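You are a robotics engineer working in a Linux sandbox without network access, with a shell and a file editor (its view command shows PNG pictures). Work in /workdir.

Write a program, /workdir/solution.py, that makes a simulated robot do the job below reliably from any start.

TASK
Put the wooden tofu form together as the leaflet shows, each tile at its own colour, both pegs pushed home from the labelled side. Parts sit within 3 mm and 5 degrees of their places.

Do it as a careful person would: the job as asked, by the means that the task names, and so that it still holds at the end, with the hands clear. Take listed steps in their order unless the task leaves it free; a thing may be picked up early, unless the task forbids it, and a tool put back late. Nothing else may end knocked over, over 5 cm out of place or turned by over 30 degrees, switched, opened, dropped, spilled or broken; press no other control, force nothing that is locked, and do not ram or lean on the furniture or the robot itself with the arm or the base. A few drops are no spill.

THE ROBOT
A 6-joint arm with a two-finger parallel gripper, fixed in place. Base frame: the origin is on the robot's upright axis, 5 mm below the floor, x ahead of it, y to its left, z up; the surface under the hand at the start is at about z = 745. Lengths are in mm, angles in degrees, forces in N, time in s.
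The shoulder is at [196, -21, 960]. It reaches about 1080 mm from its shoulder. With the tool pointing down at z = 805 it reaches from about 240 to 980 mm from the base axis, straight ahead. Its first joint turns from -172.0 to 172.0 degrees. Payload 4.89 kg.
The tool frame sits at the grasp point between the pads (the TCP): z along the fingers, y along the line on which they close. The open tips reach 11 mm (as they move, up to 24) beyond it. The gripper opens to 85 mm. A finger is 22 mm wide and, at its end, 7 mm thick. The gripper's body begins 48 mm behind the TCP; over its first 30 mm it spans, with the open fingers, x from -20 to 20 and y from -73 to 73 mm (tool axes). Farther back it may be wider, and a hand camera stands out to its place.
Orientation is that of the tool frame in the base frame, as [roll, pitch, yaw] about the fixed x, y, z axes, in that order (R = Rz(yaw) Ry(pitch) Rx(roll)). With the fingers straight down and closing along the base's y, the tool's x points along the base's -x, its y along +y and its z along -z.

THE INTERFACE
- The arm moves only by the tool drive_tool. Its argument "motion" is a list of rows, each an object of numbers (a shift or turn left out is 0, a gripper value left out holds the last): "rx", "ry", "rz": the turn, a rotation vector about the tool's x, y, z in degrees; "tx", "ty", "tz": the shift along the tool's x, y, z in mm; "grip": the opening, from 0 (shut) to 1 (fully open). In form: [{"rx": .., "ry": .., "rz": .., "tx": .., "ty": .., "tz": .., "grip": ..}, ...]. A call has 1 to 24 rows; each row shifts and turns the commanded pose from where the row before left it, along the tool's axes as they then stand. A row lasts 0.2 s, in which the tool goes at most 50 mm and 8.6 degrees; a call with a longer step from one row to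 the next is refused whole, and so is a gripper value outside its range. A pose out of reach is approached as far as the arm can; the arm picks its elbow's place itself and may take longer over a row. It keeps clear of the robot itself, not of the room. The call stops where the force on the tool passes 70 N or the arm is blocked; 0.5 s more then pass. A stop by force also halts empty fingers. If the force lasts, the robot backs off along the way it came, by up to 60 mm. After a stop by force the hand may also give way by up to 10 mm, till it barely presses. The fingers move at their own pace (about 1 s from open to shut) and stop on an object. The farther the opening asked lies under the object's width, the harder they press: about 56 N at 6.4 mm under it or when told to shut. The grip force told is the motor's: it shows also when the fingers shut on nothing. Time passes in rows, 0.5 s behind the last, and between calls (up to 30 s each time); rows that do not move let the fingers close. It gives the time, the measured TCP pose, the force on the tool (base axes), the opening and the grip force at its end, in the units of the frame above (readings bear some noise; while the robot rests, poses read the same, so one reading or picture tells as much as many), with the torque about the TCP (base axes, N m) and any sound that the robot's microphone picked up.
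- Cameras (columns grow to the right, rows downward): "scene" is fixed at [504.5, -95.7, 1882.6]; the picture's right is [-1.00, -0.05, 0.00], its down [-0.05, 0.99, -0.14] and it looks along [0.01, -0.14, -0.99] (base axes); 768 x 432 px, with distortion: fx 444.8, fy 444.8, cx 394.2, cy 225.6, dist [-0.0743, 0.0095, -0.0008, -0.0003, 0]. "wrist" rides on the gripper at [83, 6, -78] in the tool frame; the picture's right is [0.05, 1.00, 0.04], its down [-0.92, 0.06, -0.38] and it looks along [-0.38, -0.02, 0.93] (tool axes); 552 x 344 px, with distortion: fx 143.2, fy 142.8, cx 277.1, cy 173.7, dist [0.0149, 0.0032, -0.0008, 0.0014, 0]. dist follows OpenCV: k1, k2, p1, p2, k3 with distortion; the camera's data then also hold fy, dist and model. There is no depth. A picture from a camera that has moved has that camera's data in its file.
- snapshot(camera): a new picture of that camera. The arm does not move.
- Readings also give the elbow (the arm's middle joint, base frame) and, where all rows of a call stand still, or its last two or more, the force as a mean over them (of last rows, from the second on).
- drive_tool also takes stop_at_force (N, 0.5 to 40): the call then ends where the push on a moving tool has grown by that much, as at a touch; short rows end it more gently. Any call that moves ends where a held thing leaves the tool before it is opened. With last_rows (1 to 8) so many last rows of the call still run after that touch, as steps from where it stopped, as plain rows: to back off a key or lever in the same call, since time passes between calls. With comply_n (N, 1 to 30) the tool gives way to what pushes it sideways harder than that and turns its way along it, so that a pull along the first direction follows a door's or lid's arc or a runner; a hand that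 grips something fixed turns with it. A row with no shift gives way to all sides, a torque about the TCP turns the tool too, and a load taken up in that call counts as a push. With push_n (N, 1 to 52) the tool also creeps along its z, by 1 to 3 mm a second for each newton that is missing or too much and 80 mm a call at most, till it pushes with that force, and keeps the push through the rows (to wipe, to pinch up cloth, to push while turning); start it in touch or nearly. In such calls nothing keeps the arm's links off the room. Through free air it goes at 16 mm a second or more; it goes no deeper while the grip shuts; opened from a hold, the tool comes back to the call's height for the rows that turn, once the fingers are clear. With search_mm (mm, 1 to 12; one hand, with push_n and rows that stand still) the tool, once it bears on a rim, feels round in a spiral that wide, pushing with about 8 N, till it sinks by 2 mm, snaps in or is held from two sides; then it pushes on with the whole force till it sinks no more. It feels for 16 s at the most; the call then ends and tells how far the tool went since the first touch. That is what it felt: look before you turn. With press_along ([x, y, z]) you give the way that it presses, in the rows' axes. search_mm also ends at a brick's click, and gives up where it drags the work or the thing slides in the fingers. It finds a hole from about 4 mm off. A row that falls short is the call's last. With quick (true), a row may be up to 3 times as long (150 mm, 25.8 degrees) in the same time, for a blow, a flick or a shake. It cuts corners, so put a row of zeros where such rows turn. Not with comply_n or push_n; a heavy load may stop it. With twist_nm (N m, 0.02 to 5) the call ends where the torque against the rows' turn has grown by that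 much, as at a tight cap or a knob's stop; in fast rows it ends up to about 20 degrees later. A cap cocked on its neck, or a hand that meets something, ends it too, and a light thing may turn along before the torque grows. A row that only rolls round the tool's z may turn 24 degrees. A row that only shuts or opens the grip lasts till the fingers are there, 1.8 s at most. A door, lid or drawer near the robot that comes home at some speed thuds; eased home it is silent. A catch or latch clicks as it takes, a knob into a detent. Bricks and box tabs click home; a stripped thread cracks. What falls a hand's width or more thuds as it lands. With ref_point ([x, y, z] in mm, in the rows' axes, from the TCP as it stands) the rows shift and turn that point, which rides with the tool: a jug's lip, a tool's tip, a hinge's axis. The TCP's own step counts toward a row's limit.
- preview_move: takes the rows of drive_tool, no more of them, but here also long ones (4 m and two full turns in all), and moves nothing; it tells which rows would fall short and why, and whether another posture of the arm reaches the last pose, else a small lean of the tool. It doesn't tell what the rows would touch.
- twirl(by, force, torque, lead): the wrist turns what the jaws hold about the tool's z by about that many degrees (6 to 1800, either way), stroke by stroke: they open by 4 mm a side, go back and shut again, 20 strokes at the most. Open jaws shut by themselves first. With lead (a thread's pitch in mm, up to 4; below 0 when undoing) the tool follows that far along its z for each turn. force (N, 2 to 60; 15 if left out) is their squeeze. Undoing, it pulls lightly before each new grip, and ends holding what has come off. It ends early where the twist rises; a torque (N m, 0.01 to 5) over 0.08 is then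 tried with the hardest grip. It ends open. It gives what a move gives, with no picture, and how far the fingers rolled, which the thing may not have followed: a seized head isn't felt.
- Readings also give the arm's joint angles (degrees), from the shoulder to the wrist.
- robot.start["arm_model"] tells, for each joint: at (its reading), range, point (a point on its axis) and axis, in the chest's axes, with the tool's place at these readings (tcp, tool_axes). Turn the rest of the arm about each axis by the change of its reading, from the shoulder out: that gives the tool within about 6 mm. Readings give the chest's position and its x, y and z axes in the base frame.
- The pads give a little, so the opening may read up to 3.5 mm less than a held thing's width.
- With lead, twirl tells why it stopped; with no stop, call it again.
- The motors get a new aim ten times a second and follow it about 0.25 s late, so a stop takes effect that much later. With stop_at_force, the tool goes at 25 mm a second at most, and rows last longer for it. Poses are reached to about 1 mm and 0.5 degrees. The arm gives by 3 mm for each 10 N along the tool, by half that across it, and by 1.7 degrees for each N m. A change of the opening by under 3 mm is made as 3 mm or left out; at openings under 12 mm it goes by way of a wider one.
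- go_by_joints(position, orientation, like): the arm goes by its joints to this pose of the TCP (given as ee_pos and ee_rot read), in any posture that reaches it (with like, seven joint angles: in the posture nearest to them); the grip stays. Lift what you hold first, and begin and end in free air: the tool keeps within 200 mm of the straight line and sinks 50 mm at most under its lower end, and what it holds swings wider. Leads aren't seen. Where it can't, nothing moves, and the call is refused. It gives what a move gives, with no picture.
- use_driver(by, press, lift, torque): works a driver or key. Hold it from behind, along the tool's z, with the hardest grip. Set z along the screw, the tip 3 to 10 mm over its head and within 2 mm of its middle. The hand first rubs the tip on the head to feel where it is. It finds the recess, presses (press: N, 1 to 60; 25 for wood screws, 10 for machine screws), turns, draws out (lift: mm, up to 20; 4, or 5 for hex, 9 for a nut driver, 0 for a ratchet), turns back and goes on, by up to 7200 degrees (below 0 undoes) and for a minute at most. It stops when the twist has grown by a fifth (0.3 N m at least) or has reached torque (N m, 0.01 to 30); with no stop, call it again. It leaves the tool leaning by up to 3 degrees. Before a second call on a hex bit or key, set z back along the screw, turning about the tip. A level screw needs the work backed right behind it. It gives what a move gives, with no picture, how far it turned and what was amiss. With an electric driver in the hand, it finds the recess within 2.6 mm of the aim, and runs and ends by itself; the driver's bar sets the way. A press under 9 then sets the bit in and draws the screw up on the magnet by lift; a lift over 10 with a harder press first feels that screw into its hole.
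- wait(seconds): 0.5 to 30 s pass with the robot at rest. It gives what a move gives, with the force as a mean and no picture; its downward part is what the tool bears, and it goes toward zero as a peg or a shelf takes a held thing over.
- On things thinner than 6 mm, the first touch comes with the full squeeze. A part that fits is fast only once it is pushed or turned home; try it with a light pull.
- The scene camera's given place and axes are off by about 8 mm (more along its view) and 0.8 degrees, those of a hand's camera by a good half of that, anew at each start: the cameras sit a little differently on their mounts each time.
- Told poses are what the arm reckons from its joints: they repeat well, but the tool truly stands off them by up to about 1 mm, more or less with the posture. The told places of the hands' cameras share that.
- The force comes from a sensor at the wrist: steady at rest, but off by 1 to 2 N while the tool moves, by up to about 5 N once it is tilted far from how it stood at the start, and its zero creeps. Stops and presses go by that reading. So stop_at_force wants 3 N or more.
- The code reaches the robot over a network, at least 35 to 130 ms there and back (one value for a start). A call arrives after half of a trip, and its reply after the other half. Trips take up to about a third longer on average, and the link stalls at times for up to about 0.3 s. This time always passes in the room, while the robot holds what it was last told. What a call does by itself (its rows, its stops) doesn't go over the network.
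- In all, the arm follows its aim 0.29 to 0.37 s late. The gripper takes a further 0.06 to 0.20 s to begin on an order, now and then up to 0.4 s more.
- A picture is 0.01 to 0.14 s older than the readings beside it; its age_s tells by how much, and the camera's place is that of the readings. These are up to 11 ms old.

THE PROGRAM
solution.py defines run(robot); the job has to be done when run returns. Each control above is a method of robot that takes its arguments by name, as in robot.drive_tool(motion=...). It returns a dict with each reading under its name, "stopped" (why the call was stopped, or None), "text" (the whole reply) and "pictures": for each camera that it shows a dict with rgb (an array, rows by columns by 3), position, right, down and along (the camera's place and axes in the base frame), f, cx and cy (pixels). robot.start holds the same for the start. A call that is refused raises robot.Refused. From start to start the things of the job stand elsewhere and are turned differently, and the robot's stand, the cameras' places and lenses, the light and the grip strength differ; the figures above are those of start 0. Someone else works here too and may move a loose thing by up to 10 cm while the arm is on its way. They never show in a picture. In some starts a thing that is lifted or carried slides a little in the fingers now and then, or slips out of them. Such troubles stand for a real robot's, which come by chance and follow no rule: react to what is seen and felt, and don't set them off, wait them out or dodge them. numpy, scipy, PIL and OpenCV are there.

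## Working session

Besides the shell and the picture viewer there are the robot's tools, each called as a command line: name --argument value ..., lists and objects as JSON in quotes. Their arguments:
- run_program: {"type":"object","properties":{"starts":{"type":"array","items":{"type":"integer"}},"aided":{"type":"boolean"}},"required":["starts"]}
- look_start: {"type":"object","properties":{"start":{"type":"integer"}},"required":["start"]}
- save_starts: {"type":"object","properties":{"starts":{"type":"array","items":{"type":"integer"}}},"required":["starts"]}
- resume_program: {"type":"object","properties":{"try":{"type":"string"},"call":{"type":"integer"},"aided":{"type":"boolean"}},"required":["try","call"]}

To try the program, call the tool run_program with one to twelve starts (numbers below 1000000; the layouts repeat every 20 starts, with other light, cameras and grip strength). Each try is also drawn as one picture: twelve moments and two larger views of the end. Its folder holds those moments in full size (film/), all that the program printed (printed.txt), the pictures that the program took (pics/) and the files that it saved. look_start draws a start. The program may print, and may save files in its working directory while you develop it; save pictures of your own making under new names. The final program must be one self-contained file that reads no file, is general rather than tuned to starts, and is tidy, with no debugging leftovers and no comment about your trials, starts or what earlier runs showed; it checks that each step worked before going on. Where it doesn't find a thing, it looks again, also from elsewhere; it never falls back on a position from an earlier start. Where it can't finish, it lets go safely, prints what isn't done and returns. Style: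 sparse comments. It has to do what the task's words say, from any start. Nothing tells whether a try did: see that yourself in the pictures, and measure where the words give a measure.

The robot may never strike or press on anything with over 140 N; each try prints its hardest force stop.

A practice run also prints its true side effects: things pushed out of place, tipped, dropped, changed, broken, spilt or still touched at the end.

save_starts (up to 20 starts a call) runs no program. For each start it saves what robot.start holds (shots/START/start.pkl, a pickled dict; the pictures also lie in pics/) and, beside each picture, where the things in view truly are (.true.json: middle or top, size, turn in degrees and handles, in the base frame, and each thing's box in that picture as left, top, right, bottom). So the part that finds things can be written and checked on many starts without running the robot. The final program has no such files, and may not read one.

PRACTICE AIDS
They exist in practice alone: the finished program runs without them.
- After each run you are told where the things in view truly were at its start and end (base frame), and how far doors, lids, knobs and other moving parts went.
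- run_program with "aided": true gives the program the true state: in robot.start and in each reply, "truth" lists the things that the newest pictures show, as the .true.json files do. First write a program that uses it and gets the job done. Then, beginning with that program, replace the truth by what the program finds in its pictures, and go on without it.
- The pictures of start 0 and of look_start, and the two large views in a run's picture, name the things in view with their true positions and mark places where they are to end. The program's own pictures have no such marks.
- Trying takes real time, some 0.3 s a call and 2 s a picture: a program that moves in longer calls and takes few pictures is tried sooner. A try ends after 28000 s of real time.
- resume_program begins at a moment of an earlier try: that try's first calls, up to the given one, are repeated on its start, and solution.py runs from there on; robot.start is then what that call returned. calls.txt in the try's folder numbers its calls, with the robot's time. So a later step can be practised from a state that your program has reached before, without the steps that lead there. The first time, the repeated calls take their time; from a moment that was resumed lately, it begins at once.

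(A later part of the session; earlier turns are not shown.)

```bash
cd /workdir && ls && wc -l src/*.py && head -c 6000 runs/008_start4/notes.txt
```

```text
dev
pics
runs
shots
solution.py
src
start0
tmp
  104 src/a_geom.py
  172 src/b_shapes.py
  382 src/c_vision.py
  116 src/d_arm.py
  433 src/e_job.py
 1207 total
31s p10 base None 1.99
54s p16 calibrated 0.84 3 281.12 748.88 [ 2.33 4.5 4.72 0.03 -0.03 0.13]
54s p16 stock [('bar', (0.98)), ('side', (0.94)), ('side', (0.89)), ('cross', (0.94)), ('cross', (0.9)), ('cross', (0.88)), ('cross', (0.84)), ('block', (0.98)), ('block', (0.88)), ('peg', (1.0)), ('peg', (1.0)), ('tile', (0.98)), ('tile', (0.93)), ('tile', (0.96))]
54s p16 mould side
68s p18   seen 0.97 0.00 8.13 [ 0.34 -0.21 -0.35 -0. 0. 0.02]
68s p18   plan 0.17 25.69 [ 0. 0. 53.38] 0.00
77s p19   pre-grasp 0.97 [vs truth [-0.16 -0.57 0.36] y-0.3 t0/0]
82s p19   at grasp [-0.21 -0.43 -0.29 0.1 -0. -0.17]
84s p19   gap 9.60 9.69 59.70 [0.19 0.03 0.29]
94s p20   held 0.89 [-0.11 0.1 -0.02 0.01 0.24 -0.1 ] 0.88 [-0.06 0.15 -0.96 0.02 -0.58 -0.15]
94s p20   base 0.80 [ 0.17 0.21 0.08 0. -0. -0.03]
102s p21   held 0.90 [-0.16 0.14 0.06 0.05 -1.98 0.01] 0.91 [ 0.04 0.05 2.3 0.03 -0.92 0.01]
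102s p21   base 0.70 [ 0.06 -0.24 0.15 0. -0. -0.11]
105s p21   feel 0 5.67 [ 0.48 0.11 5.67 0.11 -0.31 -0.05] [ 0.2 -0.5 0.8] [-0.11 0.08 0.05]
109s p21   feel 1 5.57 [-0. 0.28 5.57 0.11 -0.21 -0.05] [0.4 0. 0.4] [-0.11 0.12 0.01]
113s p21   feel 2 5.57 [ 0.3 0.04 5.57 0.11 -0.31 -0.05] [0.3 0.2 0.5] [-0.12 0.13 0.01]
118s p21   feel 3 5.67 [ 0.7 0.09 5.67 0.11 -0.31 -0.05] [-0.1 -0.4 0.4] [-0.12 0.11 0.05]
121s p21   feel 4 6.27 [ 0.46 0.08 6.28 0.12 0.19 -0.05] [0.4 0.3 0. ] [-0.08 0.1 0.02]
125s p21   feel 5 5.77 [-0.24 0.07 5.77 0.11 -0.21 -0.05] [ 0.3 -0.5 0.2] [-0.03 0.1 0.01]
128s p22   held 0.89 [ 0.03 0.01 0.02 0.05 -0.28 0. ] 0.87 [ 0.23 -0.09 2.27 0.03 0.9 0.04]
128s p22   base 0.71 [ 3.72 -0.36 0.16 0. -0. -0.15]
131s p22   feel 0 12.00 [-0.96 -0.16 12. -0.43 0.11 0.12] [1.1 2.2 0.5] [-0.02 0.07 0.03]
135s p22   feel 1 11.20 [-0.99 0.46 11.2 0.17 0.01 -0.01] [1.3 1.6 0.1] [-0.03 0.1 0.03]
139s p22   feel 2 10.80 [ 0.78 -0.16 10.8 0.16 -0.69 -0.2 ] [0.7 0.3 0.8] [-0.19 0.16 0.04]
143s p22   feel 3 11.10 [ 0.66 0.39 11.09 -0.24 -0.39 -0.19] [0.7 0.3 1.6] [-0.19 0.16 0.02]
147s p22   feel 4 11.70 [ 1.16 1.03 11.7 0.27 -0.19 -0.11] [ 0.7 -0.5 0.6] [-0.14 0.16 0.03]
152s p22   feel 5 11.20 [-0.6 -0.69 11.19 -0.23 -0.19 -0.19] [0.4 0.7 0.1] [-0.03 0.04 0.01]
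156s p22   feel 6 10.90 [ 1.02 0.28 10.89 -0.23 -0.49 0.31] [0.5 0.4 1.3] [-0.17 0.11 0.03]
160s p22   feel 7 11.60 [-0.95 -0. 11.6 0.27 0.21 0.19] [1.2 1.5 0.8] [0. 0.09 0.02]
164s p22   feel 8 11.30 [-0.62 -0.24 11.3 -0.13 -0.09 -0.39] [ 0.7 0.7 -0.1] [-0.05 0.11 0.02]
168s p22   feel 9 10.90 [ 1.26 -0.46 10.89 -0.13 -0.39 0.11] [ 0.1 -0.7 1. ] [-0.12 0.14 0.01]
172s p22   feel 10 10.90 [ 1.57 0.64 10.89 -0.13 -0.39 0.21] [0.7 0. 1. ] [-0.2 0.14 0.06]
176s p22   feel 11 10.40 [-0.78 -0.17 10.39 -0.14 -0.29 -0.39] [ 0.6 0.7 -0.1] [-0.04 0.09 -0.02]
180s p22   feel 12 10.90 [-0.9 -0.19 10.9 -0.03 0.11 0.1 ] [1.1 1.4 0.6] [-0.14 0.11 0.02]
184s p22   feel 13 11.10 [ 0.46 -0.28 11.09 -0.13 -0.19 0.01] [0.4 0. 0.3] [-0.14 0.09 0. ]
187s p23   held 0.94 [ 0.07 -0.01 0.02 0.02 -0.42 0.01] 0.92 [ 0.26 -0.07 2.51 0.03 0.95 0.01]
187s p23   base 0.70 [-0.08 -0.14 -0.12 0. -0. 0.01]
190s p23   feel 0 11.21 [ 1.12 0.09 11.2 -0.06 -0.61 -0.12] [ 0.5 -0.1 1.2] [-0.16 0.11 0.04]
194s p23   feel 1 11.11 [-1.27 0.38 11.11 0.04 -0.11 -0.12] [0.9 0.5 0.2] [0. 0.12 0.01]
198s p23   feel 2 11.31 [-0.33 -0.9 11.31 0.04 -0.21 -0.12] [0.5 0.7 0.5] [-0.1 0.13 0. ]
202s p23   feel 3 11.21 [ 1.21 0.29 11.2 0.04 -0.41 -0.12] [0.3 0.1 1. ] [-0.24 0.13 0.02]
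206s p23   feel 4 11.21 [ 1.17 -0.06 11.2 0.14 -0.41 -0.13] [0.1 0.5 1.1] [-0.21 0.08 0.03]
210s p23   feel 5 11.51 [-0.5 -0.01 11.51 0.14 0.09 -0.13] [0.6 0.9 0.5] [-0.1 0.08 0.02]
214s p23   feel 6 11.51 [ 0.74 0.27 11.51 0.14 -0.21 0.37] [0.5 0.1 0.5] [-0.16 0.1 0.03]
218s p23   feel 7 11.01 [-0.93 -0.87 11.01 0.14 -0.01 -0.13] [0.6 0.9 0.4] [-0.05 0.07 0.01]
222s p23   feel 8 10.51 [-0.58 0.56 10.51 0.14 -0.31 -0.23] [ 0.3 0.7 -0.1] [-0.06 0.01 0. ]
226s p23   feel 9 11.01 [ 1.17 -0.93 11. -0.26 -0.31 -0.21] [0.5 0.4 0. ] [-0.1 0.11 0.01]
230s p23   feel 10 11.31 [ 0.9 0.42 11.3 -0.16 -0.11 0.18] [ 0.5 0. -0.1] [-0.06 0.12 0.03]
235s p23   feel 11 10.61 [ 0.22 0.19 10.6 -0.06 -0.51 -0.32] [ 0.1 -0.3 0.9] [-0.19 0.06 0.05]
239s p23   feel 12 10.71 [-0.5 0.19 10.7 -0.06 -0.31 0.08] [0.4 0.7 0.1] [-0.04 0.09 0. ]
243s p23   feel 13 11.21 [ 0.58 -0.84 11.2 -0.06 -0.21 -0.52] [0.4 0.4 0.5] [-0.11 0.12 -0.02]
247s p23   feel 14 10.71 [ 0.24 -0.59 10.7 -0.06 -0.31 0.38] [0.4 0. 0.2] [-0.02 0.07 0.01]
251s p23   feel 15 11.31 [ 0.22 0.48 11.31 0.04 -0.01 -0.32] [0.4 0.4 0.1] [-0.13 0.08 0.01]
255s p23   feel 16 10.91 [ 0.66 0.9 10.9 0.04 -0.21 0.18] [ 0.1 -0.2 0.3] [-0.07 0.08 0. ]
259s p23   feel 17 10.81 [ 0.83 0.76 10.8 0.04 -0.21 -0.32] [ 1. 0.3 -0.2] [-0.08 0.14 0.02]
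263s p23   feel 18 10.51 [ 1.39 -0.17 10.5 0.04 -0.41 0.18] [ 0.4 -0.1 1.2] [-0.21 0.11 0.04]
268s p23   feel 19 10.41 [ 0.52 0.12 10.4 0.04 -0.41 -0.52] [ 0.1 -0.1 1.4] [-0.17 0.15 -0.02]
272s p23   feel 20 10.71 [-0.21 -0.33 10.71 0.14 -0.21 0.37] [0.1 0. 0. ] [-0.05 0.05 0.01]
276s p23   feel 21 10.91 [-0.67 0.64 10.91 0.14 -0.01 -0.23] [0.5 0.2 0.4] [ 0.01 0.12 -0.01]
280s p23   feel 22 10.21 [-1.14 0.99 10.21 0.14 -0.01 0.27] [0.6 0.4 0.4] [-0.02 0.13 -0.02]
284s p23   feel 23 10.41 [ 0.98 0.07 10.41 0.24 -0.11 -0.23] [0.2 0.4 0.1] [-0.12 0.07 0.02]
288s p23   feel 24 10.31 [ 1.39 -0.36 10.3 -0.16 -0.41 0.18] [0.3 0.2 1.4] [-0.2 0.12 0. ]
292s p23   feel 25 10.41 [ 0.05 -0.18 10.4 -0.16 -0.21 -0.42] [0.1 0.4 0.2] [-0.09 0.04 0.02]
296s p23   feel 26 9.91 [ 1.41 1.04 9.9 -0.06 -0.41 -0.02] [ 0.3 0.1 -0.2] [-0.06 0.08 0.03]
300s p23   feel 27 9.61 [-1.57 0.02 9.61 -0.06 0.09 -0.02] [0.8 1.1 0.3] [-0.04 0.05 0.02]
304s p23   feel 28 10.81 [ 0.39 -0.84 10.81 -0.06 -0.01 -0.02] [ 0.1 0.2 -0.2] [-0.07 0.06 0.01]
308s p23   feel 29 10.51 [-0.66 1.21 10.51 -0.06 -0.01 -0.02] [0.4 0.9 0.7] [-0.07 0.07 -0.02]
312s p23   feel 30 10.41 [ 1.52 0.39 10.4 0.04 -0.21 -0.12] [0.2 0. 0.4] [-0.06 0.05 0.02]
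316s p23   feel 31 9.81 [-1.21 -0.61 9.81 0.04 -0.21 -0.12] [0.3 
```

```bash
cd /workdir && cat src/a_geom.py src/b_shapes.py src/d_arm.py
```

```text
"""Assembles the wooden tofu form: sides, tiles, cross boards, press blocks, bar, pegs.

Lengths are in mm and angles in degrees. Poses are 4 x 4 matrices.
"""
import itertools

import cv2
import numpy as np
from numpy.linalg import inv, norm
from scipy.spatial.transform import Rotation

# ---------------------------------------------------------------- geometry

X, Y, Z = np.eye(3)
DOWN = np.diag([-1.0, 1.0, -1.0, 1.0])


def pose(axes, place):
    T = np.eye(4)
    T[:3, :3], T[:3, 3] = axes, place
    return T


def shift(v):
    return pose(np.eye(3), v)


def turn(v):
    return pose(cv2.Rodrigues(np.radians(np.asarray(v, float)))[0], 0)


def screw(v):
    return shift(v[:3]) @ turn(v[3:6])


def unscrew(T):
    return np.r_[T[:3, 3], Rotation.from_matrix(T[:3, :3]).as_rotvec(degrees=True)]


def apply(T, points):
    return np.asarray(points) @ T[:3, :3].T + T[:3, 3]


def unit(v):
    return v / np.maximum(norm(v, axis=-1, keepdims=True), 1e-9)


def heading(v):
    return np.degrees(np.arctan2(v[1], v[0]))


def angle(a, b):
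    return np.degrees(np.arctan2(norm(np.cross(a, b)), a @ b))


def wrap(a, period=360):
    return (a + period / 2) % period - period / 2


def swing(a, b):
    """The shortest rotation vector that takes direction a to direction b."""
    return unit(np.cross(a, b)) * angle(a, b)


def about(point, T):
    return shift(point) @ T @ shift(-np.asarray(point))


def box(length, width, z0, z1, x=0, y=0):
    return [[x - length / 2, y - width / 2, z0], [x + length / 2, y + width / 2, z1]]


def corners(boxes):
    return np.array([c for b in boxes for c in itertools.product(*np.transpose(b))])


def skin(boxes, step):
    """Points on the faces of boxes."""
    found = []
    for lo, hi in boxes:
        lines = [np.linspace(a, b, int((b - a) / step) + 2) for a, b in zip(lo, hi)]
        grid = np.stack(np.meshgrid(*lines), -1).reshape(-1, 3)
        found.append(grid[((grid == lo) | (grid == hi)).any(1)])
    return np.concatenate(found)


def box_distance(points, boxes):
    """Signed distance from each point to the nearest box."""
    d = np.maximum(boxes[:, 0] - points[:, None], points[:, None] - boxes[:, 1])
    return (norm(np.maximum(d, 0), axis=2) + np.minimum(d.max(2), 0)).min(1)


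def blocked(eye, points, boxes, reach=1.0):
    """Which rays from the eye to the points (or reach times as far) pass through a box."""
    d = points - eye
    d = 1 / np.where(abs(d) < 1e-9, 1e-9, d)
    near, far = 0.0, reach
    for k in range(3):
        a = np.outer(d[:, k], boxes[:, 0, k] + 0.05 - eye[k])
        b = np.outer(d[:, k], boxes[:, 1, k] - 0.05 - eye[k])
        near, far = np.maximum(near, np.minimum(a, b)), np.minimum(far, np.maximum(a, b))
    return (near < far).any(1)


# ---------------------------------------------------------------- shapes

OPEN = 85.0
TRAY = 8.0
RIBS = (-90, -30, 30, 90)
CELLS = (-60, 0, 60)
POSTS = (-128, 128)
TILE_COLOURS = ("green", "yellow", "red")

# Solids and cut-outs at the kit's nominal size; the scale of the kit at hand is measured.
DRAWINGS = {
    "base": ([box(290, 140, 0, 20)] + [box(290, 34.5, 0, 26, y=y) for y in (-52.75, 52.75)]
             + [box(34.5, 140, 0, 26, x) for x in (-127.75, 127.75)]
             + [box(10, 49, 0, 26, x) for x in RIBS] + [box(22, 16, 0, 130, x) for x in POSTS],
             [box(10, 16, 106.2, 116.3, x) for x in POSTS]),
    "side": ([box(220, 10, 0, 50)], [box(11, 10, 28, 50, x) for x in RIBS]),
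    "cross": ([box(100, 10, 0, 44)], [box(11, 10, 0, 22.5, x) for x in (-30, 30)]),
    "tile": ([box(48.5, 48.5, 0, 12)], []),
    "block": ([box(48.5, 48.5, 0, 22), box(18, 18, 0, 58)], []),
    "bar": ([box(300, 36, 0, 16)], [box(23, 17, 0, 16, x) for x in POSTS]),
    "peg": ([box(16, 18, 0, 18, y=-19), box(9, 50, 0, 9, y=-3), box(4.4, 6, 0, 9, y=25)], []),
}
PERIOD = {"base": 180, "side": 180, "cross": 180, "tile": 90, "block": 90, "bar": 180, "peg": 360}
WOOD = {"base": "dark", "side": "light", "cross": "light", "block": "dark", "bar": "light", "peg": "black"}


def voxels(solids, cuts):
    boxes = np.array(solids + cuts, float)
    lines = [np.unique(boxes[:, :, k]) for k in range(3)]
    middles = np.stack(np.meshgrid(*[(a[1:] + a[:-1]) / 2 for a in lines], indexing="ij"), -1)[..., None, :]
    inside = ((middles > boxes[:, 0]) & (middles < boxes[:, 1])).all(-1)
    return lines, inside[..., :len(solids)].any(-1) & ~inside[..., len(solids):].any(-1)


def cover(lines, full):
    """A few boxes that together fill the voxels."""
    left, boxes = full.copy(), []
    while left.any():
        lo = np.argwhere(left)[0]
        hi = lo + 1
        for k, step in enumerate(np.eye(3, dtype=int)):
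            while hi[k] < full.shape[k] and full[tuple(map(slice, lo, hi + step))].all():
                hi = hi + step
        left[tuple(map(slice, lo, hi))] = False
        boxes.append([[lines[k][end[k]] for k in range(3)] for end in (lo, hi)])
    return np.array(boxes)


def creases(lines, full):
    """The voxels' edges, as (start, end, normal of one face, normal of the other, convex)."""
    edges = []
    for k in range(3):
        i, j = [a for a in range(3) if a != k]
        cells = np.pad(np.moveaxis(full, k, 2), 1).astype(int)
        quad = np.stack([cells[:-1, :-1], cells[:-1, 1:], cells[1:, :-1], cells[1:, 1:]], -1)
        code = (quad @ [1, 2, 4, 8]) * (quad.sum(-1) % 2)
        for a, b in np.argwhere(code.any(2)):
            stops = np.flatnonzero(np.diff(code[a, b]))
            for first, last in zip(stops, stops[1:]):
                q = quad[a, b, last]
                if q.sum() % 2:
                    ends = np.zeros((2, 3))
                    ends[:, i], ends[:, j], ends[:, k] = lines[i][a], lines[j][b], lines[k][[first, last]]
                    edges.append((*ends, np.eye(3)[i] * (q @ [1, 1, -1, -1]), np.eye(3)[j] * (q @ [1, -1, 1, -1]),
                                  q.sum() == 1))
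    return edges


def label_edges():
    frame = np.array([[-20, -70, 26.1], [-20, -55.8, 26.1], [20, -55.8, 26.1], [20, -70, 26.1]])
    return [(a + X * x, b + X * x, Z, Z, False) for x in CELLS for a, b in zip(frame, frame[1:])]


def tapered(edges):
    """Gives the peg its pointed tip."""
    kept = [e for e in edges if e[0][1] != 22]
    return kept + [(np.array([4.5 * s, 22, z]), np.array([2.2 * s, 28, z]), unit(np.array([6 * s, 2.3, 0])), up, True)
                   for s in (-1, 1) for z, up in ((0, -Z), (9, Z))]


class Shape:
    """A part's boxes and sample points on its edges and faces."""

    def __init__(self, kind, scale):
        self.kind, self.scale = kind, scale
        grid = voxels(*DRAWINGS[kind])
        self.solids = np.array(DRAWINGS[kind][0], float) * scale
        self.boxes = cover(*grid) * scale
        self.corners = corners(self.solids)
        self.size = np.ptp(self.corners, axis=0)
        self.centre = Z * (26 * scale if kind == "base" else self.size[2] / 2)
        self.skin = skin(self.boxes, 7)
        edges = creases(*grid) + (label_edges() if kind == "base" else [])
        bevel = 0 if kind == "side" else 0.2
        step = 5 if self.size[0] > 150 else 2.5
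        rows = []
        for number, (a, b, one, other, convex) in enumerate(tapered(edges) if kind == "peg" else edges):
            for p in np.linspace(a, b, max(4, int(norm(b - a) / step) + 1))[1:-1]:
                rows.append(np.r_[p * scale, unit(b - a), one, other, convex, number])
        rows = np.array(rows)
        self.sharp, self.along, self.one, self.other = np.split(rows[:, :12], 4, 1)
        self.convex, self.edge = rows[:, 12] > 0, rows[:, 13]
        self.points = self.sharp - (self.one + self.other) * self.convex[:, None] * bevel


class Body:
    """A part at a pose."""

    def __init__(self, shape, T, colour=None):
        self.shape, self.T = shape, T
        self.kind = shape.kind
        self.colour = colour or WOOD[shape.kind]
        self.score = 0.0

    def at(self, T):
        return Body(self.shape, T, self.colour)

    @property
    def centre(self):
        return apply(self.T, self.shape.centre)

    @property
    def foot(self):
        return apply(self.T, self.shape.corners)[:, 2].min()

    @property
    def top(self):
        return apply(self.T, self.shape.corners)[:, 2].max()

    @property
    def up(self):
        """The part's own axis that points most nearly upward."""
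        row = self.T[2, :3]
        return np.sign(row) * (np.arange(3) == abs(row).argmax())

    @property
    def tilt(self):
        return angle(self.up, self.T[2, :3])

    def levelled(self):
        return self.at(about(self.centre, turn(swing(self.T[:3, :3] @ self.up, Z))) @ self.T)

    def distance(self, points):
        """The least distance to the points, negative inside; 40 if they are farther than that."""
        local = apply(inv(self.T), points)
        near = (abs(local - Z * self.shape.size[2] / 2) < self.shape.size / 2 + 40).all(1)
        return min(40.0, box_distance(local[near], self.shape.boxes).min()) if near.any() else 40.0


def tip_reach(gap):
    """How far the finger tips reach beyond the TCP."""
    return 24.3 - 57 + np.sqrt(57 ** 2 - (gap / 2 - 5) ** 2)


def finger_boxes(gap):
    inner, tip = gap / 2, tip_reach(gap)
    knuckle = inner + 32
    one = [(11, inner, inner + 7.5, tip - 38, tip), (8, inner, inner + 12, tip - 38, tip - 9),
           (8, inner, inner + 16, tip - 38, tip - 18), (11, inner, inner + 23, tip - 38, tip - 30),
           (14, inner, knuckle, tip - 70, tip - 44), (14, 0, max(knuckle, knuckle / 2 + 35), -75, tip - 68),
           (14, 0, 69, -85, -64), (20, 0, inner + 14, -80, tip - 38)]
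    return np.array([np.sort([[-x, s * y0, z0], [x, s * y1, z1]], 0) for x, y0, y1, z0, z1 in one for s in (-1, 1)])


PALM = skin(np.array([box(76, 86, -160, -58), box(50, 60, -125, -68, x=80), box(90, 90, -300, -160)], float), 12)


def hand_points(gap):
    boxes = finger_boxes(gap)
    return np.r_[skin(boxes[:4], 4), skin(boxes[4:], 9), PALM]


# ---------------------------------------------------------------- arm


class Arm:
    """Moves the tool to poses in the base frame, and takes pictures."""

    def __init__(self, robot):
        self.robot = robot
        self.read(robot.start)
        self.aim = self.tool
        self.lens = Lens()
        self.mounts = [inv(self.tool) @ told_pose(robot.start["pictures"]["wrist"])]
        self.mount = self.mounts[0]
        model = robot.start["arm_model"]
        joint, axis = np.array(model["point"]), np.array(model["axis"])
        flat = joint - np.outer((joint - joint[0]) @ axis[1], axis[1])
        along = np.array(model["tool_axes"])[2]
        self.shoulder = joint[0] + robot.start["chest position"]
        self.span = norm(flat[3] - flat[1]) + norm(flat[4] - flat[3])
        self.hand_length = (model["tcp"] - joint[5]) @ along
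        wrist = model["tcp"] - along * self.hand_length
        self.side_offset = (wrist - joint[0]) @ axis[1]
        self.wrist_offset = norm(wrist - joint[5])

    def read(self, reply):
        self.reply = reply
        self.tool = pose(Rotation.from_euler("xyz", reply["ee_rot"], degrees=True).as_matrix(), reply["ee_pos"])
        self.gap = reply["finger_gap"]
        self.force = np.array(reply.get("mean force", reply["contact_force"]))
        self.torque = np.array(reply["ft_torque"])

    def posture(self, T):
        """The arm's heading, its spare reach and the last joint's roll at a tool pose."""
        wrist = apply(T, -Z * self.hand_length) - self.shoulder
        way = heading(wrist) - np.degrees(np.arcsin(self.side_offset / max(norm(wrist[:2]), 150)))
        left = turn(Z * way)[:3, 1]
        out = unit(np.cross(T[:3, 2], left))
        spare = self.span - norm(wrist - left * self.side_offset - out * self.wrist_offset)
        return way, spare, heading([-T[:3, 0] @ out, -T[:3, 1] @ out])

    def reaches(self, T, spare=8):
        _, left_over, roll = self.posture(T)
        inner = min(norm((apply(T, -Z * d) - self.shoulder)[:2]) for d in (0, self.hand_length))
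        return left_over > spare and abs(roll) < 168 and inner > 270

    def within_reach(self, T):
        inward = unit((self.shoulder - T[:3, 3]) * [1, 1, 0])
        for _ in range(40):
            if self.posture(T)[1] > 12:
                break
            T = shift(inward * 8) @ T
        return T

    def line(self, a, b, step=45):
        move = unscrew(inv(a) @ b)
        n = int(max(norm(move[:3]) / step, norm(move[3:]) / min(8, step))) + 1
        return [a @ screw(move * i / n) for i in range(1, n + 1)]

    def arc(self, a, b, step=45):
        """Poses from a to b that turn the hand the way round that its last joint allows."""
        ends = []
        for T in (a, b):
            lean = swing(-Z, T[:3, 2])
            way = self.posture(T)[0]
            yaw = heading(-(turn(-lean) @ T)[:3, 0])
            ends.append(np.r_[T[:3, 3], lean, way + wrap(yaw - way)])
        d = ends[1] - ends[0]
        n = int(max(norm(d[:3]) / step, (norm(d[3:6]) + abs(d[6])) / 8)) + 1
        return [shift(v[:3]) @ turn(v[3:6]) @ turn(Z * v[6]) @ DOWN for v in np.linspace(*ends, n + 1)[1:]]

    def follow(self, path, gap=None, **options):
        """Drives through the poses. Returns why the arm stopped short, or None."""
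        path = list(path) + [path[-1]] * 2
        for first in range(0, len(path), 24):
            leg = [self.aim] + path[first:first + 24]
            rows = [dict(zip(("tx", "ty", "tz", "rx", "ry", "rz"), unscrew(inv(a) @ b).round(4).tolist()))
                    for a, b in zip(leg, leg[1:])]
            if gap is not None:
                rows[0]["grip"] = float(np.clip(gap / OPEN, 0, 1))
            self.read(self.robot.drive_tool(motion=rows, **options))
            self.aim = leg[-1]
            if self.reply["stopped"]:
                fine = [T for a, b in zip(leg, leg[1:]) for T in [a] + self.line(a, b, 0.2)]
                self.aim = min(fine, key=lambda T: norm((T - self.tool) * [100, 100, 100, 1]))
            error = unscrew(inv(self.aim) @ self.tool)
            if norm(error) > 3 and (self.reply["stopped"] or norm(self.force) < 6):
                self.aim = self.tool
            if self.reply["stopped"]:
                return self.reply["stopped"]
        if not options and norm(self.force) < 3:
            self.aim = self.aim @ screw(0.25 * unscrew(inv(self.aim) @ self.tool))
        return None

    def move(self, T, step=45, **options):
        return self.follow(self.line(self.aim, T, step), **options)

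    def grip(self, gap):
        self.read(self.robot.drive_tool(motion=[{"grip": float(np.clip(gap / OPEN, 0, 1))}, {}, {}]))

    def rest(self, rows=3):
        self.read(self.robot.drive_tool(motion=[{}] * rows))

    def facing(self, point, distance, way, dip):
        """The tool pose from which the camera sees a point along a heading, dip degrees downward."""
        ray = (self.mount @ turn(X * 4))[:3, 2]
        T = turn(Z * way) @ turn(Y * (dip - 90 + np.degrees(np.arctan2(-ray[0], ray[2])))) @ DOWN
        return shift(point - apply(T, self.mount[:3, 3] + ray * distance)) @ T

    def picture(self):
        data = self.robot.snapshot(camera="wrist")["pictures"]["wrist"]
        self.mounts.append(inv(self.tool) @ told_pose(data))
        first = self.mounts[0]
        self.mount = first @ screw(np.median([unscrew(inv(first) @ m) for m in self.mounts[:30]], 0))
        return View(data, self.lens, told_pose(data) @ inv(self.mount), self.gap)
```

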